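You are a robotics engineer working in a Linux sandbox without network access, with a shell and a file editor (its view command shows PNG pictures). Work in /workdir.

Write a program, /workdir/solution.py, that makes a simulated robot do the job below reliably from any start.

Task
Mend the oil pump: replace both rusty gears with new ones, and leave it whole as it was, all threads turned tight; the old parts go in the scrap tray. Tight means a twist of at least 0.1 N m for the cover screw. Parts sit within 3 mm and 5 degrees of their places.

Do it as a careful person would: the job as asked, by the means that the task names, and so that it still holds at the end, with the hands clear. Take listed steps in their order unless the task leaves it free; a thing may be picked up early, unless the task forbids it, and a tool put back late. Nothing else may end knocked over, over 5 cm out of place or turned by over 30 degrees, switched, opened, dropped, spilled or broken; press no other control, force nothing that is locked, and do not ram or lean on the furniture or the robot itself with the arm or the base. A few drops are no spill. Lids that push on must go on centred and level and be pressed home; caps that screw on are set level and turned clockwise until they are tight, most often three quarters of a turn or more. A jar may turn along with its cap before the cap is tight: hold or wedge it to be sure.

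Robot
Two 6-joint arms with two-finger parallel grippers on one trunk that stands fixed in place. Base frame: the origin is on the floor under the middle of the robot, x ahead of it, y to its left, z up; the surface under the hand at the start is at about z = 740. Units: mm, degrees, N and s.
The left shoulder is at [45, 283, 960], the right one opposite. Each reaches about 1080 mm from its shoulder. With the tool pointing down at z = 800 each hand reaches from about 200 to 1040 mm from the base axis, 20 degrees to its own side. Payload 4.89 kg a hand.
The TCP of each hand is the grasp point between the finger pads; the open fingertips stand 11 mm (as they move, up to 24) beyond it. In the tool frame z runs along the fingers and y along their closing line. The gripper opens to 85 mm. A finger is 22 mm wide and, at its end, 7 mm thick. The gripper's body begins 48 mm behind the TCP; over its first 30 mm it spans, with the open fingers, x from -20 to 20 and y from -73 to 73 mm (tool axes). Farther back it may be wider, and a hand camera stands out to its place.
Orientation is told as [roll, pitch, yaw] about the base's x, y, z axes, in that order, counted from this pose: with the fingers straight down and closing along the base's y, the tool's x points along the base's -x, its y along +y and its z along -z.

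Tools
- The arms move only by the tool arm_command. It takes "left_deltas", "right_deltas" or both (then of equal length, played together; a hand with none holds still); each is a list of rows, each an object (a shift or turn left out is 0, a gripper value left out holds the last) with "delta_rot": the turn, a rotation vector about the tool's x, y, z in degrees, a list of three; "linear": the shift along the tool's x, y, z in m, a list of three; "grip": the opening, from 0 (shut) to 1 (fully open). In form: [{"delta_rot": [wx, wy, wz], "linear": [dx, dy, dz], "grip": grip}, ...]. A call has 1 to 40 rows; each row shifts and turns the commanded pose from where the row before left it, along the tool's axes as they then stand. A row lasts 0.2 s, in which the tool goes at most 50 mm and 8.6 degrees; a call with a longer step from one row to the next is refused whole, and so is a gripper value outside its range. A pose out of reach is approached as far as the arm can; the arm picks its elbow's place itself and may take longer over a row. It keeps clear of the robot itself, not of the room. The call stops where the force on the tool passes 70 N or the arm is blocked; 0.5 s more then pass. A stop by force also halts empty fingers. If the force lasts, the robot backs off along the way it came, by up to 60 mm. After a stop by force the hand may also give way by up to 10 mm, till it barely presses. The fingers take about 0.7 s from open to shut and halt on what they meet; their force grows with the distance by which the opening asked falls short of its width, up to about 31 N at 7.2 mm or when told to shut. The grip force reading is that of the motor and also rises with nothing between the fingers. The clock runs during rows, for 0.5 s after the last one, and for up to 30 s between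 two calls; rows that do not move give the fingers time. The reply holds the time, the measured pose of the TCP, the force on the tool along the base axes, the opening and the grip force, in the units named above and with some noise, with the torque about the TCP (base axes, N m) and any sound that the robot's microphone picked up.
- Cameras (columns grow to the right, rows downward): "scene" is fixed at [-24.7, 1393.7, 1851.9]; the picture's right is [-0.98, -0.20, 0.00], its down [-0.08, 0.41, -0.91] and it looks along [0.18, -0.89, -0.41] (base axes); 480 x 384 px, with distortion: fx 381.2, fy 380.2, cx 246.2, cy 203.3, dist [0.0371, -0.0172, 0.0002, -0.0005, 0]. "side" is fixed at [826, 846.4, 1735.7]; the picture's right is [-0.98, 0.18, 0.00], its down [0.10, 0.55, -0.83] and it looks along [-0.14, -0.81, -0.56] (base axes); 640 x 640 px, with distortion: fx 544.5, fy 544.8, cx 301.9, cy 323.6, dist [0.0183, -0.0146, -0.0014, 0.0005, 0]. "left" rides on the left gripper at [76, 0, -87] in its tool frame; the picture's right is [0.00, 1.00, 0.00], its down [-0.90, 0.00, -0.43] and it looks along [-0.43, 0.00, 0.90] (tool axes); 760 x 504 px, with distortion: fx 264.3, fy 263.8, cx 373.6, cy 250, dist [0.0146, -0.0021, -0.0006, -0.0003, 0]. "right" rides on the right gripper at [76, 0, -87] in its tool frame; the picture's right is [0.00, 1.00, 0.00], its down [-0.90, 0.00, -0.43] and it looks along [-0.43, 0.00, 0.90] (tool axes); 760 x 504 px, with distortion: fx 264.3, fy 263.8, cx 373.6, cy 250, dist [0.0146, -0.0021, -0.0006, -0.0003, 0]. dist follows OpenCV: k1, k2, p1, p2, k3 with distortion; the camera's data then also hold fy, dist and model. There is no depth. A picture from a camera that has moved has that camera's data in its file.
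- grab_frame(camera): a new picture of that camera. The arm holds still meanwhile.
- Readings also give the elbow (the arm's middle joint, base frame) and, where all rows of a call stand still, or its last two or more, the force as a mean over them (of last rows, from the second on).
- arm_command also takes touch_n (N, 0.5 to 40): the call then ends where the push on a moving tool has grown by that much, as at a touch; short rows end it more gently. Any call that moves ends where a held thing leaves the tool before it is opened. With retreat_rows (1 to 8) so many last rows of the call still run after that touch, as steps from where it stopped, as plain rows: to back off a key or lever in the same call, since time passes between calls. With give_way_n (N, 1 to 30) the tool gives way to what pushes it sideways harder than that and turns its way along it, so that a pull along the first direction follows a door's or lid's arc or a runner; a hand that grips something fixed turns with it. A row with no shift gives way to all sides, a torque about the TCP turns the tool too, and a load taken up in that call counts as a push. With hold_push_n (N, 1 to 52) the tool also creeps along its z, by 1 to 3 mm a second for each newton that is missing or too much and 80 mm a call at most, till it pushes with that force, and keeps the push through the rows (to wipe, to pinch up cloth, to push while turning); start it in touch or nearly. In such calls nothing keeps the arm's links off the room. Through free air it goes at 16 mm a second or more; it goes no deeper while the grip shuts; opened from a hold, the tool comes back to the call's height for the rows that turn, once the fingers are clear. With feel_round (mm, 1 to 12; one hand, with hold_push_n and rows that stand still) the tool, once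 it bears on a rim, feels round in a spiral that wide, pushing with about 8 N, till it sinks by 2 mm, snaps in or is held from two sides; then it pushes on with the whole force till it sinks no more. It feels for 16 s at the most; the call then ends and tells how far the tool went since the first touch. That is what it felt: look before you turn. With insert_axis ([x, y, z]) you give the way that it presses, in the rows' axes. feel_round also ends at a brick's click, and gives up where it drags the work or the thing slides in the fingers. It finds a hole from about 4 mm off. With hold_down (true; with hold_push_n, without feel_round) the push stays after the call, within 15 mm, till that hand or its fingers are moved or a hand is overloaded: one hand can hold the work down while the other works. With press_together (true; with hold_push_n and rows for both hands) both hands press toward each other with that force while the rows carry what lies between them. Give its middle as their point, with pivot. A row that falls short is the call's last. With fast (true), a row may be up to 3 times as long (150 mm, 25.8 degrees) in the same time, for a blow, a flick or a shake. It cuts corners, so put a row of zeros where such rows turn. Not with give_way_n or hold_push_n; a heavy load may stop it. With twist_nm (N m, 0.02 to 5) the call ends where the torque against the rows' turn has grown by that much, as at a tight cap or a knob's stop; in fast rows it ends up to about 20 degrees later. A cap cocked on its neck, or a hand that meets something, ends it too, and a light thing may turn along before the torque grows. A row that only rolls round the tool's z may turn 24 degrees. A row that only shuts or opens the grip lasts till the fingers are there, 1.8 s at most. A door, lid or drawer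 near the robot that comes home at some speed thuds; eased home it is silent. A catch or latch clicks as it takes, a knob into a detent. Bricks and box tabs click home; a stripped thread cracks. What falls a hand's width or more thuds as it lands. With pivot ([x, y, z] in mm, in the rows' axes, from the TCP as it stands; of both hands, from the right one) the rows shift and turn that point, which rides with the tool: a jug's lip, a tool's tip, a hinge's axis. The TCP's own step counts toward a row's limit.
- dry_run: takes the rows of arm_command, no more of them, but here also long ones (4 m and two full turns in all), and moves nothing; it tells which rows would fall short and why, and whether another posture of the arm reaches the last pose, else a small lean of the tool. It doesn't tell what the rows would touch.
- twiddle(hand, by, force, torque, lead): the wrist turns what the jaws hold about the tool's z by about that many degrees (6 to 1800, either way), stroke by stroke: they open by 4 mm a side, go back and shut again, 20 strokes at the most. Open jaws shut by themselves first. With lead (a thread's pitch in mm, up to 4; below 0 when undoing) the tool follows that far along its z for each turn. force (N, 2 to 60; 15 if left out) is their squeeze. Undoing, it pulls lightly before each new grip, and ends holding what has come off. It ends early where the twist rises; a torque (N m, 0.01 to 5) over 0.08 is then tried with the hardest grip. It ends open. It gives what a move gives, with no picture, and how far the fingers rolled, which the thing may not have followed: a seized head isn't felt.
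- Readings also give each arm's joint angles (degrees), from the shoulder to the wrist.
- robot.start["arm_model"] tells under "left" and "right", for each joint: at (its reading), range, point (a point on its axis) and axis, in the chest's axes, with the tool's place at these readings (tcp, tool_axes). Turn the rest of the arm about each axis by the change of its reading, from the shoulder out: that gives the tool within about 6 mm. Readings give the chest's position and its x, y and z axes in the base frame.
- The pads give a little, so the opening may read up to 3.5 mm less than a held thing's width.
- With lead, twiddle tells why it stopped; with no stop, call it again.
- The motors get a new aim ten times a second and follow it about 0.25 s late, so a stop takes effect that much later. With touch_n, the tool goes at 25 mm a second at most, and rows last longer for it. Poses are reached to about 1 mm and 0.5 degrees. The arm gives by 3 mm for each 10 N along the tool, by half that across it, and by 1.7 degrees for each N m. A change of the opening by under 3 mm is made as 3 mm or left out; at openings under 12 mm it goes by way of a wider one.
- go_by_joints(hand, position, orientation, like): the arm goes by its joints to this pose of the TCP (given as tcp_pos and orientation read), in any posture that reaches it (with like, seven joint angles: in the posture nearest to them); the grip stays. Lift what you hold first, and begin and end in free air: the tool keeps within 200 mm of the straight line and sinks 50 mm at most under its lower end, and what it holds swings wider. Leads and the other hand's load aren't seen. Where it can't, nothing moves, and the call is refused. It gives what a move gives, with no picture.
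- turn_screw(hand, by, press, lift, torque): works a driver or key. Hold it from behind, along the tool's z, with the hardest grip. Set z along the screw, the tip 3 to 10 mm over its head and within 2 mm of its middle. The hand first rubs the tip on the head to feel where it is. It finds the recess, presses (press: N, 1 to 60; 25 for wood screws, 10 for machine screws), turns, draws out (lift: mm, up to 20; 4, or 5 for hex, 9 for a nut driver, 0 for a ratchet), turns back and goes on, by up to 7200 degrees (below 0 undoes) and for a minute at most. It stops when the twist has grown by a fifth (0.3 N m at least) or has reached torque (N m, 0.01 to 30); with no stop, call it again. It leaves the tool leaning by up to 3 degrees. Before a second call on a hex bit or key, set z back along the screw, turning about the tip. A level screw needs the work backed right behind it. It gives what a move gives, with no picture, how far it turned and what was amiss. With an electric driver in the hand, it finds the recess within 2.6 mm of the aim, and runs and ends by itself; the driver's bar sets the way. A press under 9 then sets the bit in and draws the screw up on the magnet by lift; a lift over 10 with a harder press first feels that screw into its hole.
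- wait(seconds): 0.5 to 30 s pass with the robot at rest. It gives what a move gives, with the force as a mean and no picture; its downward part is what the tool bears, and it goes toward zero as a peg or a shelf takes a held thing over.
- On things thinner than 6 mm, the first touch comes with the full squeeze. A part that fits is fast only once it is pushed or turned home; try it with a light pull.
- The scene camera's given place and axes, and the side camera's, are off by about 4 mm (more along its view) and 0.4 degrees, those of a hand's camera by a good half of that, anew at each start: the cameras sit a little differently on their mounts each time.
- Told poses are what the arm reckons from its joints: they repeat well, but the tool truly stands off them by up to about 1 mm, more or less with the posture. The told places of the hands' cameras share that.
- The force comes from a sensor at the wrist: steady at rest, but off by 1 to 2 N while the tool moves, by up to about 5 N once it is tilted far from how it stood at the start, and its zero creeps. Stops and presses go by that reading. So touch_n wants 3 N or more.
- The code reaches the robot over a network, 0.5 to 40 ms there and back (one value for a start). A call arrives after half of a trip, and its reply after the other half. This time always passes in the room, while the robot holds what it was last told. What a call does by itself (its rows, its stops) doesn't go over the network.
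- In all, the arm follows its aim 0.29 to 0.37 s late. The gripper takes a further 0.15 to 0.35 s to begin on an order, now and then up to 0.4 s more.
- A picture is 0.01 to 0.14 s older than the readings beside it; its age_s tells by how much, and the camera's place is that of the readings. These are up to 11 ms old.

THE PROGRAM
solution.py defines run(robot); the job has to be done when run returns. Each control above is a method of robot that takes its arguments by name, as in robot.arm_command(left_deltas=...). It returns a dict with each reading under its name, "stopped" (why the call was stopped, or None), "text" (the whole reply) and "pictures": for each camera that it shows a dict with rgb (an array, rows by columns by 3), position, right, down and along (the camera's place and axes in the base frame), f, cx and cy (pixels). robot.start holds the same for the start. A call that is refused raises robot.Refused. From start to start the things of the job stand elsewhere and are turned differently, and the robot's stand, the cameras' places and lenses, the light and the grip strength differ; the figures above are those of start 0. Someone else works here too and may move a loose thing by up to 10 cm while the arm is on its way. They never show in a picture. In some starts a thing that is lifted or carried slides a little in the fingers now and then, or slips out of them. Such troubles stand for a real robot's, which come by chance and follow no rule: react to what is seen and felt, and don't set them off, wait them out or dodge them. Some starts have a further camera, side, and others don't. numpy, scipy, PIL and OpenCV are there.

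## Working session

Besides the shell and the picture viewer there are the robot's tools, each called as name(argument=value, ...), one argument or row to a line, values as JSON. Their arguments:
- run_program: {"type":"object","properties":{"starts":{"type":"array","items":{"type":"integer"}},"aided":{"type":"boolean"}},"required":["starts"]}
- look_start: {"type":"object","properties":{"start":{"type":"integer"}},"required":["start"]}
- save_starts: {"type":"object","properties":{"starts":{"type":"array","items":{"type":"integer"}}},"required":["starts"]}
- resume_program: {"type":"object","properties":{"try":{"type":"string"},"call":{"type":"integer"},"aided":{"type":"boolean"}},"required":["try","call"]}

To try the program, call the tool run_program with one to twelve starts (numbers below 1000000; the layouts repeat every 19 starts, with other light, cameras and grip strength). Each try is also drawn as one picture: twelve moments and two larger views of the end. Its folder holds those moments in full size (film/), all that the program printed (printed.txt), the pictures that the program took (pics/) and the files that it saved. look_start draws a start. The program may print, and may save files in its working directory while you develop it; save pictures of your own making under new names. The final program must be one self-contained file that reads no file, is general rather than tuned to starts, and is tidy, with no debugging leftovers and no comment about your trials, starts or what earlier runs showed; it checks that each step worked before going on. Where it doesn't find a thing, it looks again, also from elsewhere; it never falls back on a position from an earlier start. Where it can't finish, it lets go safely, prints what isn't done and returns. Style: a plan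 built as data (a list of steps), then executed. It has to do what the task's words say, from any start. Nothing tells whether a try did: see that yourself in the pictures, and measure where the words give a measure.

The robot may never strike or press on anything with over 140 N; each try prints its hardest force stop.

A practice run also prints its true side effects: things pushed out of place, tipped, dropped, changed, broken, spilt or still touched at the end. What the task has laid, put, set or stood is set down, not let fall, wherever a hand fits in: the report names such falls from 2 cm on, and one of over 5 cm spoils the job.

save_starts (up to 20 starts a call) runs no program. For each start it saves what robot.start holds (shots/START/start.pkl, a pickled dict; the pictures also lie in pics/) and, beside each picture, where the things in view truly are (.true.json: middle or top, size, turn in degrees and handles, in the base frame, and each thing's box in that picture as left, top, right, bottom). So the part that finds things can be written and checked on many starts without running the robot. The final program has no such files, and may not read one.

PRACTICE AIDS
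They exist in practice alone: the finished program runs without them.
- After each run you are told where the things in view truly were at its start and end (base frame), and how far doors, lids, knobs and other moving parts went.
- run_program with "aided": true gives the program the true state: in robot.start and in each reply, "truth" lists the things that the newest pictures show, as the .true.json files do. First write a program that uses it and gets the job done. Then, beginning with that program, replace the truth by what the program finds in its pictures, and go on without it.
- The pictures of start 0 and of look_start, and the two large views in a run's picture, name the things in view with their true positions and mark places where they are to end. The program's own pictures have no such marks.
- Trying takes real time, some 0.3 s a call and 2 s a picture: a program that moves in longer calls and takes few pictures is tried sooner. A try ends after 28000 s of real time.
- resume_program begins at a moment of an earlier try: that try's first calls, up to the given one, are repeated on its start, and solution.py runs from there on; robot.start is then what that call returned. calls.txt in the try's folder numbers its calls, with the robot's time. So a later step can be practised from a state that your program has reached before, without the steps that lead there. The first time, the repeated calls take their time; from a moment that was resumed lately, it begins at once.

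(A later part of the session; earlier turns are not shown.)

```bash
cd /workdir && cat src/b_vision.py
```

```text
# --------------------------------------------------------------------- parts
# Shapes are given in each part's own frame. The pump's x axis points at its single screw.

TABLE = 740.
PUMP_FACE, COVER_PLATE, COVER_RIDGE = 798., 8., 24.
FOOT_PATCH = np.array([[[x, y, 5.] for x in range(-52, 53, 2)] for y in range(-40, -33)])
FOOT_COLOUR = np.array([.456, .463, .482])      # as a share of the cover's
SCREWS = np.array([[-40., -23., 0.], [-40., 23., 0.], [40., 0., 0.]])
SCREW_TOP = 810.
SEATED, FREE = 807.2, 812.9       # heights of the screwdriver's tip in a screw that is home, and in a free one
BORES = np.array([[-19.2, 0., 0.], [11.4, 0., 0.]])
GEAR_FACE, GEAR_TEETH, GEAR_RADIUS, GEAR_PITCH = 42., 21., 17.5, 36.
GEAR_AREA = 1000.                 # of a lying gear, seen from above
DRIVER_AXIS = 17.                 # its height as it lies; then places along it:
DRIVER_CAP, DRIVER_GRIP, DRIVER_SHAFT, DRIVER_TIP = -41., -26., 23., 48.
DRIVER_SAG, DRIVER_DROOP = 3.5, turn([0., 6., 0.])      # its handle tapers, so it lies tip down
TRAY_RIM, TRAY_FLOOR, TRAY_SIZE = 30., 4., (110., 150.)


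def place_of(pose, local):
    """Base-frame place of points given in the frame of a part with pose (place, angle)."""
    return pose[0] + np.asarray(local, float) @ turn(pose[1] * UP).T


def frame(pose):
    return pose[0], turn(pose[1] * UP)


def local_of(pose, points):
    return (points - pose[0]) @ turn(pose[1] * UP)


def outline_of(polygon, step=1.):
    """Evenly spread points and outward normals of an anticlockwise polygon."""
    closed = np.vstack([polygon, polygon[:1]])
    length = np.r_[0., np.cumsum(np.linalg.norm(np.diff(closed, axis=0), axis=1))]
    marks = np.arange(0., length[-1], step)
    points = np.column_stack([np.interp(marks, length, closed[:, i]) for i in (0, 1)] + [0. * marks])
    normals = np.cross(np.roll(points, -1, 0) - np.roll(points, 1, 0), UP)
    return points, normals / np.linalg.norm(normals, axis=1, keepdims=True)


def cover_shape():
    discs = [(-40., -23., 9.), (-40., 23., 9.), (40., 0., 9.), (11.4, 0., 26.5)]
    rim = [[x, y] + r * heading(a)[:2] for x, y, r in discs for a in range(0, 360, 6)]
    return cv2.convexHull(np.float32(rim))[:, 0].astype(float)


COVER_SHAPE = cover_shape()
COVER_OUTLINE = outline_of(COVER_SHAPE)


def depth_in(shape, x, y):
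    """How far points lie inside a convex polygon; below zero outside."""
    edges = np.roll(shape, -1, 0) - shape
    edges /= np.linalg.norm(edges, axis=1, keepdims=True)
    return np.min([e[0] * (y - p[1]) - e[1] * (x - p[0]) for p, e in zip(shape, edges)], axis=0)


def mean_over(region):
    return region / region.sum()


# -------------------------------------------------------------------- vision

class View:
    """A picture of the left hand's camera, with the camera's corrected place."""

    def __init__(self, picture, tool_place, tool_axes, opening, mount, white):
        self.picture, self.tool, self.opening = picture, (tool_place, tool_axes), opening
        self.correct(mount)
        self.balance(white)

    def correct(self, mount):
        told = np.column_stack([self.picture[k] for k in ("right", "down", "along")])
        self.place, self.axes = self.picture["position"] + told @ mount[:3], told @ turn(mount[3:])

    def balance(self, white):
        """Colour maps, with the cover's colour as white. Where the picture is burnt out, colours are lost."""
        self.rgb = cv2.GaussianBlur(np.float32(self.picture["rgb"]), (0, 0), .5)
        self.grey, shade = self.rgb.mean(2) / min(white.mean(), 255.), self.rgb.mean(2) / white.mean()
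        self.steel = self.rgb[..., 0] / white[0]
        self.burnt = np.clip((self.rgb.min(2) - 205.) / 30., 0, 1) * (self.rgb.max(2) > 248.)
        share = self.rgb / np.float32(white)
        share = np.where(self.rgb > 248., share.max(2, keepdims=True), share)
        r, g, b = np.moveaxis(np.log(cv2.GaussianBlur(share, (0, 0), .7) + .04), 2, 0)
        self.blue = np.clip((b - r - .05) / .1, 0, 1)
        self.red = np.clip((r - g - .22) / .1, 0, 1)
        self.yellow = np.clip((g - b - 1.2 * abs(r - g) - .08) / .12, 0, 1)
        self.rust = self.red * np.clip((g - b - .14) / .1, 0, 1) * np.clip((.6 - shade) / .1, 0, 1)
        self.neutral = (1 - self.blue) * np.clip((.2 - r + b) / .1, 0, 1)
        self.black = self.neutral * np.clip((.7 - shade) / .15, 0, 1)

    def pixel(self, points):
        camera = self.picture
        seen = (points - self.place) @ self.axes
        depth = np.maximum(seen[..., 2], 1.)
        x, y = seen[..., 0] / depth, seen[..., 1] / depth
        k1, k2, p1, p2, k3 = camera.get("dist", np.zeros(5))
        square = x * x + y * y
        near = np.minimum(square, 4.)
        gain = 1 + near * (k1 + near * (k2 + near * k3))
        return np.stack([camera["f"] * (x * gain + 2 * p1 * x * y + p2 * (near + 2 * x * x)) + camera["cx"],
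                         camera.get("fy", camera["f"]) * (y * gain + 2 * p2 * x * y + p1 * (near + 2 * y * y))
                         + camera["cy"]], -1)

    def shows(self, points):
        """Whether points are in the picture and not behind the hand's own gripper."""
        pixel = self.pixel(points)
        clear = np.all((pixel > 1) & (pixel < np.subtract(self.grey.shape[::-1], 2)), -1)
        eye, goal = (self.place - self.tool[0]) @ self.tool[1], (points - self.tool[0]) @ self.tool[1]
        for x in (12., 0., -12.):
            share = (eye[0] - x) / np.maximum(eye[0] - goal[..., 0], 1e-3)
            y, z = (eye[i] + share * (goal[..., i] - eye[i]) for i in (1, 2))
            beside = abs(y) - self.opening / 2
            finger = (z < 25.) & (beside > -1.5) & (beside < 16. + 1.1 * (25. - z))
            clear &= ~((share < 1.) & (finger | (z < -34.)))
        return clear

    def through(self, points, height):
        """Where the lines of sight to points pass a height."""
        return self.place + (points - self.place) * (height - self.place[2]) / (points[..., 2:] - self.place[2])

    def sample(self, image, points):
        pixel = np.float32(self.pixel(points))
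        return cv2.remap(image, pixel[..., 0], pixel[..., 1], cv2.INTER_LINEAR, borderMode=cv2.BORDER_REPLICATE)


def level_grid(centre, radius, step):
    """A square of points on the level plane through centre."""
    marks = step * np.arange(-int(radius / step), int(radius / step) + 1)
    x, y = np.meshgrid(marks, marks)
    return centre + np.stack([x, y, 0. * x], -1)


def correlate(image, kernel):
    return cv2.filter2D(np.float32(image), -1, np.float32(kernel), borderType=cv2.BORDER_CONSTANT)


def search(view, scorer, size, centre, radius, angles, step):
    """The best (score, pose) of a part near centre. scorer(sample) gives a function that
    scores every place of the grid, given the part's own coordinates round it."""
    grid = level_grid(centre, radius + size, step)
    shown = view.shows(grid)
    score_at = scorer(lambda image, lower=0.: view.sample(image, grid - lower * UP) * shown)
    around, best = level_grid(ORIGIN, size, step), (-np.inf, None)
    near = np.linalg.norm(grid - centre, axis=-1) <= radius
    for angle in angles:
        own = around @ turn(angle * UP)
        scores = np.where(near, score_at(own[..., 0], own[..., 1]), -np.inf)
        index = np.unravel_index(scores.argmax(), scores.shape)
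        if scores[index] > best[0]:
            best = (scores[index], (grid[index], angle))
    return best


def find(view, scorer, size, centre, radius):
    """A coarse search at all angles, then a fine one."""
    _, pose = search(view, scorer, size, centre, radius, np.arange(-180., 180., 8.), 2.)
    return search(view, scorer, size, pose[0], 5., pose[1] + np.arange(-7., 7.5), .6)


def find_pump(view, centre, radius):
    """The shut pump: a bright cover with three black screw heads, on darker ground."""
    def scorer(sample):
        grey, shown = sample(view.grey), sample(np.ones_like(view.grey))

        def score(x, y):
            depth = depth_in(COVER_SHAPE, x, y)
            to_screw = [np.hypot(x - s[0], y - s[1]) for s in SCREWS]
            plate = correlate(grey, mean_over((depth > 2.) & (np.min(to_screw, 0) > 7.)))
            heads = np.max([correlate(grey, mean_over(d < 4.)) for d in to_screw], 0)
            band = mean_over((depth < -2.) & (depth > -10.))
            whole = correlate(shown, band) > .9
            return whole * (plate - np.maximum(heads, .8 * correlate(grey, band))) / (plate + .3)
        return score
    return find(view, scorer, 66., centre, radius)


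def measure_white(view, pump):
    """The cover's colour; if that is burnt out, it is reckoned from the pump's grey foot."""
    cover, foot = (np.median(view.sample(view.rgb, place_of(pump, patch)), (0, 1))
                   for patch in (level_grid(ORIGIN, 14., 2.), FOOT_PATCH + (TABLE - pump[0][2]) * UP))
    return cover if cover.max() < 245. else np.maximum(cover, foot / FOOT_COLOUR)


def find_cover(view, centre, radius):
    """The cover as it lies on the bench."""
    def scorer(sample):
        bright = sample(np.clip((view.grey - .45) / .25, 0, 1) * view.neutral)
        bench, dark = sample(np.maximum(view.blue, .5 * view.burnt)), sample(view.black)

        def score(x, y):
            depth = depth_in(COVER_SHAPE, x, y)
            to_screw = np.min([np.hypot(x - s[0], y - s[1]) for s in SCREWS], 0)
            return (correlate(bright, mean_over((depth > 0.) & (to_screw > 9.)))
                    * correlate(bench, mean_over((depth < 0.) & (depth > -10.)))
                    * np.minimum(.4 + correlate(dark, mean_over(to_screw < 4.)), 1.))
        return score
    return find(view, scorer, 66., centre, radius)


def find_driver(view, centre, radius):
    """The lying screwdriver: yellow cap, black handle, yellow collar. Its x axis points at the tip."""
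    def scorer(sample):
        yellow, black = sample(view.yellow), sample(view.black)
        pale = np.maximum(yellow, .6 * sample(view.burnt))
        ground = sample(np.minimum(view.blue + view.red + view.burnt, 1), 5.5)

        def score(x, y):
            half = np.interp(x, [-51., -48., -43., -24., -9., 5.], [0., 11., 17., 17., 13., 13.], left=-1, right=-1)
            body, front = abs(y) < half, (x > 14.) & (x < DRIVER_TIP - 3.)
            cap, collar = mean_over(body & (x < -43.)), mean_over(body & (x > -9.))
            handle = mean_over(body & (x >= -43.) & (x <= -9.))
            around = mean_over(~body & (x > -58.) & (x < 12.) & (abs(y) < 24.))
            shaft = mean_over(front & (abs(abs(y) - 8.) < 3.)) - mean_over(front & (abs(y) < 2.5))
            marks = np.maximum([correlate(pale, (cap + 2 * collar) / 3) - .7 * correlate(yellow, handle + around),
                                correlate(black, handle - around), correlate(ground, shaft)], 0.)
            return np.cbrt(marks[0] * marks[1] * (.08 + .92 * marks[2]))
        return score
    return find(view, scorer, 62., centre, radius)


def find_cap(view):
    """The screwdriver's cap from behind, given a view in the frame that the screwdriver should have."""
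    grid = level_grid(ORIGIN, 45., .5)[..., ::-1] + [DRIVER_CAP, 0., 0.]
    radius = np.linalg.norm(level_grid(ORIGIN, 20., .5), axis=-1)
    scores = correlate(view.sample(np.maximum(view.yellow, view.burnt), grid),
                       mean_over(radius < 16.) - mean_over((radius > 16.) & (radius < 20.)))
    return scores.max(), view.through(grid[np.unravel_index(scores.argmax(), scores.shape)], 0.)


def find_tray(view, centre, radius):
    def scorer(sample):
        red = sample(view.red)

        def score(x, y):
            depth = np.minimum(TRAY_SIZE[0] / 2 - abs(x), TRAY_SIZE[1] / 2 - abs(y))
            return correlate(red, mean_over((depth > 0.) & (depth < 20.)) - mean_over((depth < 0.) & (depth > -12.)))
        return score
    return find(view, scorer, 108., centre, radius)


def in_tray(view, tray, points):
    own = local_of(tray, view.through(points, TABLE + TRAY_RIM))
    return (abs(own[..., 0]) < TRAY_SIZE[0] / 2) & (abs(own[..., 1]) < TRAY_SIZE[1] / 2)


def find_tip(view, point, radius):
    """The screwdriver's dark tip near point, seen against the bright cover."""
    def scorer(sample):
        grey = sample(view.grey)
        dark = np.clip((.85 - grey / np.percentile(grey, 70)) / .22, 0., 1.)

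        def score(x, y):
            depth = np.minimum(2.7 - abs(y), (.85 - 1.25 * x - abs(y)) / 1.6)
            rim = (depth < 0.) & (depth > -2.) & (x > -5.)
            return correlate(dark, mean_over((depth > 0.) & (x > -5.)) - .5 * mean_over(rim & (abs(y) > 2.7))
                             - .5 * mean_over(rim & (abs(y) <= 2.7)))
        return score
    score, pose = search(view, scorer, 6., point, radius, [bearing(view.tool[1][:, 0])], .15)
    return score, pose[0]


def star_map(view, grid, step):
    """For each place of the grid, how much it looks like a ten-toothed wheel; the angle gives the teeth."""
    shown = view.shows(grid)
    image = view.sample(view.steel, grid)
    around = level_grid(ORIGIN, 19., step)
    radius, angle = np.hypot(around[..., 0], around[..., 1]), np.arctan2(around[..., 1], around[..., 0])
    ring = mean_over(np.clip(3.5 - abs(radius - 14.5), 0., 1.5))
    wave = correlate(image, ring * np.cos(10 * angle)) + 1j * correlate(image, ring * np.sin(10 * angle))
    spread = correlate(image ** 2, ring) - correlate(image, ring) ** 2
    return wave * np.sqrt(2 / (np.maximum(spread, 0.) + .002)) * (correlate(shown, ring) > .8)


def find_gears(view, centre, radius, step=1.):
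    """(score, pose) of the gears that stand with their faces at centre's height, the best first."""
    grid = level_grid(centre, radius + 20., step)
    wave = star_map(view, grid, step)
    scores = abs(wave) * (np.linalg.norm(grid - centre, axis=-1) <= radius)
    peaks = np.argwhere((scores == ndimage.maximum_filter(scores, int(30 / step))) & (scores > .3))
    found = [(scores[i, j], (grid[i, j], np.degrees(np.angle(wave[i, j])) / 10)) for i, j in peaks]
    return sorted(found, key=lambda gear: -gear[0])


def measure_gear(view, place):
    """(score, pose) of the gear that stands within a few mm of place."""
    return (find_gears(view, place, 3., .25) or [(0., None)])[0]


def seated_gear(view, face):
    """The pose of the gear that sits in the bore at face, or None."""
    score, pose = measure_gear(view, face)
    return pose if score > .45 and apart(pose[0], face) < 2. else None


def find_new_gear(view, centre, radius, pump):
    for _, (place, _) in find_gears(view, centre, radius):
        if apart(place, pump[0]) > 50. and view.sample(view.red, level_grid(place, 8., 2.)).mean() < .3:
            return measure_gear(view, place)
    return 0., None


def find_lying_gear(view, centre, radius):
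    """A new gear on its side: a cross with stripes along it. Its x axis points at the short stub."""
    def scorer(sample):
        steel, bench = sample(np.clip(1 - view.blue - view.red - view.yellow, 0, 1)), sample(view.blue)
        down, right = np.gradient(np.log(sample(view.grey) + .1))
        grain = steel * (right + 1j * down) ** 2

        def score(x, y):
            along = np.gradient(x, axis=1).mean() + 1j * np.gradient(x, axis=0).mean()
            teeth = mean_over((abs(x) < 10.5) & (abs(y) < 17.))
            ends = mean_over((abs(x) > 10.5) & (x > -31.5) & (x < 24.5) & (abs(y) < 6.))
            notches = mean_over((abs(x) > 13.) & (abs(x) < 26.) & (abs(y) > 8.) & (abs(y) < 18.))
            beyond = mean_over((abs(abs(x + 3.5) - 31.5) < 3.) & (abs(y) < 6.)
                               | (abs(x) < 10.5) & (abs(abs(y) - 22.) < 3.))
            stripes = (-correlate((grain * abs(along) ** 2 / along ** 2).real, teeth)
                       / (correlate(abs(grain), teeth) + 1e-3))
            return (correlate(steel, .6 * teeth + .4 * ends) * correlate(bench, .5 * notches + .5 * beyond)
                    * np.clip(.4 + stripes, 0., 1.))
        return score
    return find(view, scorer, 40., centre, radius)


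def find_rust(view, centre, radius, usable):
    """The largest rusty patch among the places that are usable; its x axis lies along it."""
    grid = level_grid(centre, radius, 1.5)
    rust = view.sample(view.rust, grid) * view.shows(grid) * usable(grid)
    size = correlate(rust, mean_over(np.linalg.norm(level_grid(ORIGIN, 18., 1.5), axis=-1) < 18.))
    middle = grid[np.unravel_index(size.argmax(), size.shape)]
    weight = mean_over(rust * (np.linalg.norm(grid - middle, axis=-1) < 36.) + 1e-9)
    middle = np.tensordot(weight, grid, 2)
    spread = np.sum(weight * ((grid - middle) @ [1., 1j, 0.]) ** 2)
    return size.max(), (middle, np.degrees(np.angle(spread)) / 2)


def free_ground(view, grid, step, size, angle):
    """For each place of the grid, whether a box of this size lies wholly on the bare blue bench."""
    own = level_grid(ORIGIN, np.hypot(*size) / 2, step) @ turn(angle * UP)
    box = (abs(own[..., 0]) <= size[0] / 2) & (abs(own[..., 1]) <= size[1] / 2)
    bare = [(view.sample(view.blue, grid + height * UP) > .3) & view.shows(grid + height * UP)
            for height in (0., GEAR_FACE / 2, GEAR_FACE)]
    return correlate(np.all(bare, 0), mean_over(box)) > .995


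def fit_outline(view, outline, pose):
    """Pull a bright part's level outline on to the picture's edges; gives the pose and the share that fits."""
    place, angle = np.array(pose[0]), pose[1]
    for reach in (5., 2.5, 1.5, 1.):
        points, normals = place_of((place, angle), outline[0]), outline[1] @ turn(angle * UP).T
        marks = np.arange(-reach - .6, reach + .61, .1)
        across = points[:, None] + marks[:, None] * normals[:, None]
        fall = -ndimage.gaussian_filter1d(view.sample(view.grey, across), 3., axis=1, order=1)[:, 6:-6]
        found, strength = marks[6:-6][fall.argmax(1)], fall.max(1)
        keep = view.shows(across[:, ::6]).all(1)
        if keep.sum() < 20:
            return pose, 0.
        weight = np.clip(strength / max(np.median(strength[keep]), 1e-4), 0., 1.) * keep
        arm = points - place
        system = np.column_stack([normals[:, :2], np.cross(arm, normals)[:, 2]])
        change = np.zeros(3)
        for scale in (reach, reach / 2, .4, .3, .3):
            trust = weight / (1 + ((found - system @ change) / scale) ** 2)
            change = np.linalg.lstsq(system * trust[:, None], found * trust, rcond=None)[0]
        place, angle = place + at(change, 0.), angle + np.degrees(change[2])
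    return (place, angle), np.mean((abs(found - system @ change) < .5)[keep] & (weight[keep] > .25))


def dark_spot(view, point, radius, reach):
    """The middle of a round dark spot near point, on point's level plane, or None."""
    step = .25
    grid = level_grid(point, reach + radius + 4., step)
    grey = view.sample(view.grey, grid)
    around = np.linalg.norm(level_grid(ORIGIN, radius + 3., step), axis=-1)
    contrast = correlate(grey, mean_over((around > radius + .5) & (around < radius + 3.)) - mean_over(around < radius))
    contrast[np.linalg.norm(grid - point, axis=-1) > reach] = -1.
    middle = grid[np.unravel_index(contrast.argmax(), contrast.shape)]
    for _ in range(3):
        distance = np.linalg.norm(grid - middle, axis=-1)
        dark, light = np.median(grey[distance < radius]), np.median(grey[abs(distance - radius - 2.) < 1.])
        if dark > .6 * light or not view.shows(grid[distance < radius + 2.]).all():
            return None
        weight = np.clip(.5 + 3. * ((dark + light) / 2 - grey) / (light - dark), 0., 1.) * (distance < radius + 2.)
        middle = np.tensordot(mean_over(weight), grid, 2)
    return middle


def calibrate(views, pump):
    """From pictures of the three screw heads, all round: the camera's error on its mount,
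    the pump's pose and the scatter left, in pixels."""
    mount, height = np.zeros(6), SCREW_TOP - 2.5
    unknown = np.r_[mount, pump[0][:2], height, pump[1]]
    for reach in (7., 2.):
        heads = place_of((unknown[6:9], unknown[9]), SCREWS)
        spots = [(view, i, dark_spot(view, heads[i], 5.3, reach)) for view in views for i in range(3)]
        spots = [(view, i, view.pixel(spot)) for view, i, spot in spots if spot is not None]
        if len(spots) < 2 * len(views):
            return np.zeros(6), pump, np.inf

        def misses(guess):
            for view in views:
                view.correct(guess[:6])
            heads = place_of((guess[6:9], guess[9]), SCREWS)
            return np.r_[np.ravel([view.pixel(heads[i]) - pixel for view, i, pixel in spots]) / .4,
                         guess[:6] / [2., 2., 4., .4, .4, .4], (guess[8] - height) / .5]
        unknown = least_squares(misses, unknown, loss="soft_l1", f_scale=1.5).x
        scatter = .4 * np.sqrt(np.mean(misses(unknown)[:-7] ** 2))
    return unknown[:6], (at(unknown[6:8], PUMP_FACE), unknown[9]), scatter
```

```bash
cd /workdir && sed -n 1,420p src/c_job.py
```

```text
# -------------------------------------------------------- the state of the job

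CREEP, SLOW = .035, .3      # paces, as shares of the arm's full speed
CAMERA = np.array([76., 0., -87.])
LOOKOUTS = [(740., 20.), (680., 200.), (820., 100.)]
BENCH_SPOTS = [(-110., -45., 0.), (130., -45., 0.), (-330., -45., 0.), (0., -110., 0.), (-220., -110., 0.)]
DRIVER, COVER, OLD_GEAR, NEW_GEAR = "the screwdriver", "the cover", "a rusty gear", "a new gear"


class Hold:
    """How a part lies in the left hand: its origin and axes in the tool's frame."""

    def __init__(self, arm, place, axes):
        self.offset, self.axes = arm.axes.T @ (place - arm.place), arm.axes.T @ axes

    def shift(self, pose):
        """Move the part's frame to this pose, given in that frame."""
        self.offset, self.axes = self.offset + self.axes @ pose[0], self.axes @ turn(pose[1] * UP)

    def tool(self, place, axes):
        """The TCP pose that puts the part's frame at place, with these axes."""
        tool_axes = axes @ self.axes.T
        return place - tool_axes @ self.offset, tool_axes

    def level(self, place, angle):
        return self.tool(place, turn(angle * UP))


class Job:
    def __init__(self, robot):
        self.robot, self.arms = robot, Arms(robot)
        self.left, self.right = self.arms.left, self.arms.right
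        self.mount, self.white = np.zeros(6), np.full(3, 170.)
        self.pump = self.screws = self.tray = self.cover = self.driver_home = None
        self.view = self.hold = self.driver_way = self.tip = self.came_from = None
        self.teeth = 0.

    def look(self, hold=None):
        """A picture from the left hand; given a hold, in the held part's own frame."""
        picture = dict(self.robot.grab_frame(camera="left")["pictures"]["left"])
        place, axes = self.left.place, self.left.axes
        if hold is not None:
            into, origin = (axes @ hold.axes).T, place + axes @ hold.offset
            picture.update({name: into @ picture[name] for name in ("right", "down", "along")},
                           position=into @ (picture["position"] - origin))
            place, axes = into @ (place - origin), into @ axes
        self.view = View(picture, place, axes, self.left.width, self.mount, self.white)
        return self.view

    def travel(self, place, axes, height=CLEAR, opening=None):
        """Take the left hand up, across and down to a pose, and let it come to rest."""
        arm = self.left
        waypoints = [(arm.over(arm.place, arm.axes, height), arm.axes)] if arm.place[2] < height - 3. else []
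        waypoints += [(arm.over(place, axes, height), axes)] if place[2] < height - 3. else []
        arm.move(*waypoints, (place, axes), None, opening=opening)

    def aim(self, spot, height=260., yaw=None):
        """Bring the camera over a spot of the bench."""
        offset = CAMERA + height * np.array([-.14, 0., 1.])
        axes = self.left.lean_to_reach(at(spot, TABLE), offset, self.pump[1] + 90. if yaw is None else yaw)
        self.travel(at(spot, TABLE) - axes @ offset, axes)

    def look_at(self, spot, height=260., yaw=None):
        self.aim(spot, height, yaw)
        return self.look()

    def approach(self, place, axes, slack=0.):
        """Go down to a pose among the parts, ready to stop at a touch.
        A touch within slack of it will do; gives how far above the pose the hand then stays."""
        if not self.left.push((place, axes, SLOW / 2), None, touch_n=8.):
            return ORIGIN
        rise = self.left.place[2] - place[2] + 4.
        if rise > slack:
            raise Trouble("something is in the hand's way")
        self.left.move((place + rise * UP, axes), None)
        return rise * UP

    def pick(self, name, widths, part, place, axes, slack=0.):
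        """Go down to a pose and take hold of a part, given by its place and axes."""
        rise = self.approach(place, axes, slack)
        self.left.take(name, *widths)
        self.hold, self.came_from = Hold(self.left, part[0] + rise, part[1]), (place + rise, axes)

    def lift(self, height):
        place, axes = self.came_from
        self.left.move((place + height * UP, axes, SLOW), None)

    def lower(self, place, axes, force=4., pace=CREEP):
        """Creep toward a pose until something is touched; gives whether it was."""
        self.left.tare()
        return bool(self.left.push((place, axes, pace), touch_n=force))

    def feel_for_hole(self, poses, clear, deep, force):
        """Lower the load gently toward one pose after another, from clear above it, till it comes
        within deep of one. Gives that pose, or else the one that it came nearest to."""
        arm, gaps = self.left, []

        def hover(place, axes):
            arm.move((at(arm.place, place[2] + clear), arm.axes, SLOW), (place + clear * UP, axes), None)

        for place, axes in poses:
            hover(place, axes)
            self.lower(place + (deep - 2.) * UP, axes, force, CREEP / 2)
            gaps.append(arm.place[2] - place[2])
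            if gaps[-1] < deep:
                return place, axes
        best = poses[np.argmin(gaps)]
        hover(*best)
        return best

    def carry_to(self, place, axes, above=60., height=CLEAR, gap=24.):
        """Take the load across and set it down at this pose."""
        self.travel(place + above * UP, axes, height)
        self.set_down(place, axes, gap)

    def set_down(self, place, axes, gap=24.):
        """Lower the load till it rests on what is under this pose, let go and rise."""
        self.approach(place + 25. * UP, axes)
        if not self.lower(place - 20. * UP, axes):
            raise Trouble(f"{self.left.load} found nothing to rest on")
        self.left.open(min(self.left.width + gap, 72.))
        self.left.move((self.left.over(place, axes, place[2] + 85.), axes, 2 * SLOW), None)

    def put_back(self):
        """Set the load down where it was taken up."""
        self.carry_to(*self.came_from, above=45.)

    def seek(self, name, finder, least, height, hover=None, last_seen=None):
        """The pose of a part, from close above it, where the hand stays."""
        hover = hover or (lambda pose: self.aim(pose[0]))

        def sightings():
            if last_seen is not None:
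                yield last_seen
            for yaw in (self.pump[1] + 90., self.pump[1] + 135.):
                for spot in place_of(self.pump, BENCH_SPOTS):
                    score, pose = finder(self.look_at(spot, yaw=yaw), at(spot, height), 220.)
                    if score > .8 * least:
                        yield pose

        for pose in sightings():
            for _ in range(4):
                hover(pose)
                score, seen = finder(self.look(), at(pose[0], height), 110.)
                if score < least:
                    break
                if apart(seen[0], pose[0]) < 8. and abs(wrap(seen[1] - pose[1])) < 40.:
                    return seen
                pose = seen
        raise Trouble(f"{name} was not found")

    def free_spot(self, size, behind=30.):
        """A bare place for a thing of this size, near the pump, at most so far behind it and in easy reach."""
        step = 4.
        grid = level_grid(at(self.pump[0], TABLE), 340., step)
        own, reach = local_of(self.pump, grid), np.linalg.norm(grid - self.left.shoulder, axis=-1)
        allowed = (own[..., 1] < behind) & (own[..., 0] < 120.) & (reach < 880.)
        free = np.zeros_like(allowed)
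        for spot in place_of(self.pump, BENCH_SPOTS):
            free |= allowed & free_ground(self.look_at(spot), grid, step, size, self.pump[1])
            room = np.minimum(step * ndimage.distance_transform_edt(free), 20.)
            if room.max() >= 12.:
                break
        if not free.any():
            raise Trouble("there is no room on the bench")
        merit = np.where(free, room - .03 * np.linalg.norm(own, axis=-1), -np.inf)
        return grid[np.unravel_index(merit.argmax(), merit.shape)]


# ------------------------------------------------------------------ the pump

def find_the_pump(job):
    """Find the pump, then circle over it to measure both it and the camera's place on the hand."""
    for spot in LOOKOUTS:
        view = job.look_at(spot, 380., -45.)
        score, pump = find_pump(view, at(spot, SCREW_TOP - 3.), 250.)
        if score > .35:
            break
    else:
        raise Trouble("the pump was not found")
    job.white = measure_white(view, pump)
    view.balance(job.white)
    views, centre, offset = [view], at(pump[0], SCREW_TOP), np.array([0., 0., 60.])
    for yaw in pump[1] + np.array([270., 180., 90., 0.]):
        axes = job.left.lean_to_reach(centre, offset, yaw)
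        job.travel(centre - axes @ offset, axes, height=0.)
        views.append(job.look())
    mount, pump, scatter = calibrate(views, pump)
    if scatter > .6:
        raise Trouble("the pump's screws were not seen well")
    job.mount, job.pump, job.screws = mount, pump, place_of((at(pump[0], SEATED), pump[1]), SCREWS)


# ----------------------------------------------------------- the screwdriver

# Place and axes of the screwdriver, tip down, where the hands pass it to each other.
STATION = np.array([627., 3., 963.]), turn(-145. * UP) @ turn([-12., -33., 0.]) @ axes_from(heading(-90.), -UP)


def right_hand_at_shaft(back=0.):
    place, axes = STATION
    return place + axes @ [DRIVER_SHAFT, 13. + back, 0.], axes_from(-axes[:, 1], axes[:, 0])


def left_hand_at_handle(way, back=0., roll=0.):
    place, axes = STATION
    if way == "along":
        return place + axes @ [DRIVER_GRIP + 4. - back, 0., 0.], axes_from(axes[:, 0], axes[:, 2]) @ turn(roll * UP)
    axes = axes @ DRIVER_DROOP.T
    return place + axes @ [DRIVER_GRIP, 0., 12. + back], axes_from(-axes[:, 2], axes[:, 0])


def lying(driver):
    return driver[0] - DRIVER_SAG * UP, turn(driver[1] * UP) @ DRIVER_DROOP


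def part_hands(job):
    """Leave the screwdriver to the left hand if it has it, else to the right one, and make room."""
    left, right = job.left, job.right
    if np.linalg.norm(right.place - STATION[0]) > 120.:
        return
    if left.load == DRIVER:
        right.open(40.)
    elif np.linalg.norm(left.place - STATION[0]) < 60.:
        left.open(80.)
        left.push((left.drawn_in(left.point([0., 0., -58.]), left.axes), left.axes))
    right.move(right_hand_at_shaft(70.), (place_of(job.pump, [280., 120., 200.]), attitude(-20.)))


def pick_up_driver(job):
    def grasp(pose):
        return job.left.grasp(at(place_of(pose, [DRIVER_GRIP, 0., 0.]), TABLE + 2.), pose[1] + 180.)

    def hover(pose):
        place, axes = grasp(pose)
        job.travel(place + 85. * UP, axes, opening=47.)

    driver = job.seek(DRIVER, find_driver, .52, TABLE + DRIVER_AXIS, hover, job.driver_home)
    place, axes = grasp(driver)
    job.left.move((place + 55. * UP, axes))
    job.pick(DRIVER, (30., 39.), lying(driver), place, axes, slack=18.)
    job.driver_home, job.driver_way = job.driver_home or driver, "across"
    job.lift(45.)


def give_driver_to_right_hand(job):
    place, axes = STATION
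    if job.driver_way == "along":
        tool_axes = left_hand_at_handle("along")[1]
        job.travel(place + DRIVER_TIP * axes[:, 0] - tool_axes @ job.tip, tool_axes, height=CLEAR + 30.)
    else:
        job.travel(*job.hold.tool(place, axes), height=CLEAR + 30.)
    job.right.move(right_hand_at_shaft(70.), (*right_hand_at_shaft(), SLOW), opening=40.)
    job.right.take(DRIVER, 3., 9.)
    job.left.open(55.)


def offer_driver(job):
    """Bring the screwdriver back in the right hand, and make up for it if it has slid or turned there."""
    job.right.move(right_hand_at_shaft(70.), right_hand_at_shaft(), None)
    score, cap = find_cap(job.look(Hold(job.left, *STATION)))
    if score > .6 and 5. < apart(cap, [DRIVER_CAP, 0.]) < 35.:
        hold, angle = Hold(job.right, *STATION), bearing([DRIVER_SHAFT, 0., 0.] - cap)
        hold.shift((cap - DRIVER_CAP * heading(angle), angle))
        job.right.move(hold.tool(*STATION), None)


def take_driver_from_right_hand(job, way):
    def grip(roll):
        job.left.open(55.)
        place, axes = left_hand_at_handle(way, roll=roll)
        job.left.move((place, axes), None)
        job.left.settle(place, axes)
        job.left.take(DRIVER, 30., 39.)
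        return job.left.width

    if np.linalg.norm(job.right.place - right_hand_at_shaft()[0]) > 10.:
        job.travel(*left_hand_at_handle(way, back=58.), height=CLEAR + 30., opening=80.)
        offer_driver(job)
        job.left.move((*left_hand_at_handle(way), SLOW), touch_n=10.)
    # The handle has three lobes: from behind, it only sits firmly where it is narrowest.
    widths = {}
    for roll in (0., 30., 15., -15.):
        widths[roll] = grip(roll)
        if way == "across" or widths[roll] < 34.1:
            break
    else:
        grip(min(widths, key=widths.get))
    job.driver_way, job.hold = way, Hold(job.left, *STATION)
    job.tip = np.array([0., 0., DRIVER_TIP - DRIVER_GRIP - 4.])
    part_hands(job)


def hold_driver(job, way):
    """Have the screwdriver in the left hand, held "across" or "along" its handle."""
    if DRIVER not in (job.left.load, job.right.load):
        pick_up_driver(job)
    if job.left.load == DRIVER and job.driver_way != way:
        give_driver_to_right_hand(job)
    if job.left.load != DRIVER:
        take_driver_from_right_hand(job, way)
    if job.left.load != DRIVER:
        raise Trouble("the screwdriver was lost between the hands")


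def free_left_hand(job):
    if job.left.load == DRIVER:
        give_driver_to_right_hand(job)
        part_hands(job)


def put_driver_back(job):
    hold_driver(job, "across")
    job.carry_to(*job.hold.tool(*lying(job.driver_home)), height=CLEAR + 30., gap=13.)
    score, seen = find_driver(job.look(), job.driver_home[0], 30.)
    if score < .4 or abs(wrap(seen[1] - job.driver_home[1])) > 20.:
        raise Trouble("the screwdriver does not lie in its place")


# ---------------------------------------------------------------- the screws

def ring(radius, count):
    """The middle, then points round it."""
    return [ORIGIN] + [radius * heading(angle) for angle in np.arange(count) * 360. / count]


class Stroker:
    """Turns a screw stroke by stroke. From where the bit sits in each stroke, it learns
    the screw's axis and the tip's place in the hand."""
    OUT, IN = 1., -1.
    SWEEP, PRESS = 273., 2.2

    def __init__(self, job, index, way):
        self.job, self.arm, self.index, self.way = job, job.left, index, way
        self.screw, self.tip, self.doubt = job.screws[index].copy(), job.tip, np.eye(4)
        axes = self.arm.lean_to_reach(at(self.screw, SCREW_TOP + 15.), self.tip, 0.)
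        self.lean = yaw_and_lean(axes)[1]
        self.middle = self.arm.plane(self.screw - axes @ self.tip, axes)[1]
        self.height, self.heights, self.strokes = self.screw[2], [], 0
        job.screws[index, 2] = SEATED       # till this work is done, it may stand as low as that

    @property
    def yaw(self):
        return wrap(yaw_and_lean(self.arm.axes)[0] - self.middle)

    def advance(self, strokes):
        """How far the last strokes have moved the screw."""
        return abs(self.heights[-1] - self.heights[-1 - strokes]) if len(self.heights) > strokes else np.inf

    @property
    def stalled(self):
        return self.advance(3) < .75

    def reverse(self):
        self.way, self.heights = -self.way, []

    def pose(self, height, yaw, pace=1.):
        return at(self.screw, height), attitude(self.middle + yaw, self.lean), pace

    @property
    def rides(self):
        """Whether the tip stands on top of the head instead of in its recess."""
        return self.arm.point(self.tip)[2] > self.height + 1.9

    def feel(self):
        axes = self.arm.axes
        seen = (self.arm.place + axes[:, 2] * self.tip[2] + .1 * self.arm.force)[:2]
        model = np.hstack([np.eye(2), -axes[:2, :2]])
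        self.doubt += .01 * np.eye(4)
        gain = self.doubt @ model.T @ np.linalg.inv(model @ self.doubt @ model.T + .16 * np.eye(2))
        change = gain @ (seen - model @ np.r_[self.screw[:2], self.tip[:2]])
        self.doubt -= gain @ model @ self.doubt
        self.screw[:2] += change[:2]
        self.tip[:2] += change[2:]
        self.height = self.arm.point(self.tip)[2]
        if not SEATED - 1.8 < self.height < FREE + 2.:
            raise Trouble("the screwdriver has shifted in the hand")

    def follow(self, *waypoints):
        """Gives whether the screw resisted."""
        limit = .6 if self.way == self.OUT and self.height < SEATED + 2. else .25
        stopped = self.arm.push(*waypoints, offset=self.tip, loaded=True, twist_nm=limit)
        return bool(stopped) or -self.way * self.arm.twist > .8 * limit

    def come(self):
        """Set the tip in the screw's recess."""
        point, axes, _ = self.pose(self.height, -self.way * self.SWEEP / 2)
        place, clear = point - axes @ self.tip, FREE + 6. - self.height
        self.job.travel(place + clear * UP, axes, height=CLEAR + 10.)
        place, axes = self.job.feel_for_hole([(place + aside, axes) for aside in ring(1.3, 6)], clear, 2.1, 3.)
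        if self.arm.force[2] < 1.5:
            self.job.lower(place + (SEATED - 3. - self.height) * UP, axes, 3.)
        self.feel()

    def stroke(self):
        """Lift, turn back, press and turn; gives whether the screw resisted."""
        way, above, pressed = self.way, self.height + 6., self.height - self.PRESS
        first, pace = -way * self.SWEEP / 2, .4 if way == self.IN and self.height < SEATED + 1.8 else 1.
        self.strokes += 1
        if self.strokes > 20:
            raise Trouble("the screw turns without end")
        resisted = self.follow(self.lift_off(6.), None, self.pose(above, first), self.pose(self.height + 1., first),
                               self.pose(pressed, first, .1), self.pose(pressed, first + way * 47., pace))
        if self.rides:
            self.come()
            return False
        self.feel()
        if not resisted:
            pressed = self.height - self.PRESS
            resisted = self.follow(self.pose(pressed, first + way * 54.), self.pose(pressed + way * .6, -first, pace))
            self.feel()
            self.heights.append(self.height)
        return resisted

    def is_tight(self):
        """Turn on by small steps; whether the screw then stands a twist well over what is asked."""
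        for _ in range(6):
            if self.arm.twist > .2:
                break
            self.arm.move(self.pose(self.height - self.PRESS, self.yaw - 5.), offset=self.tip, loaded=True)
```

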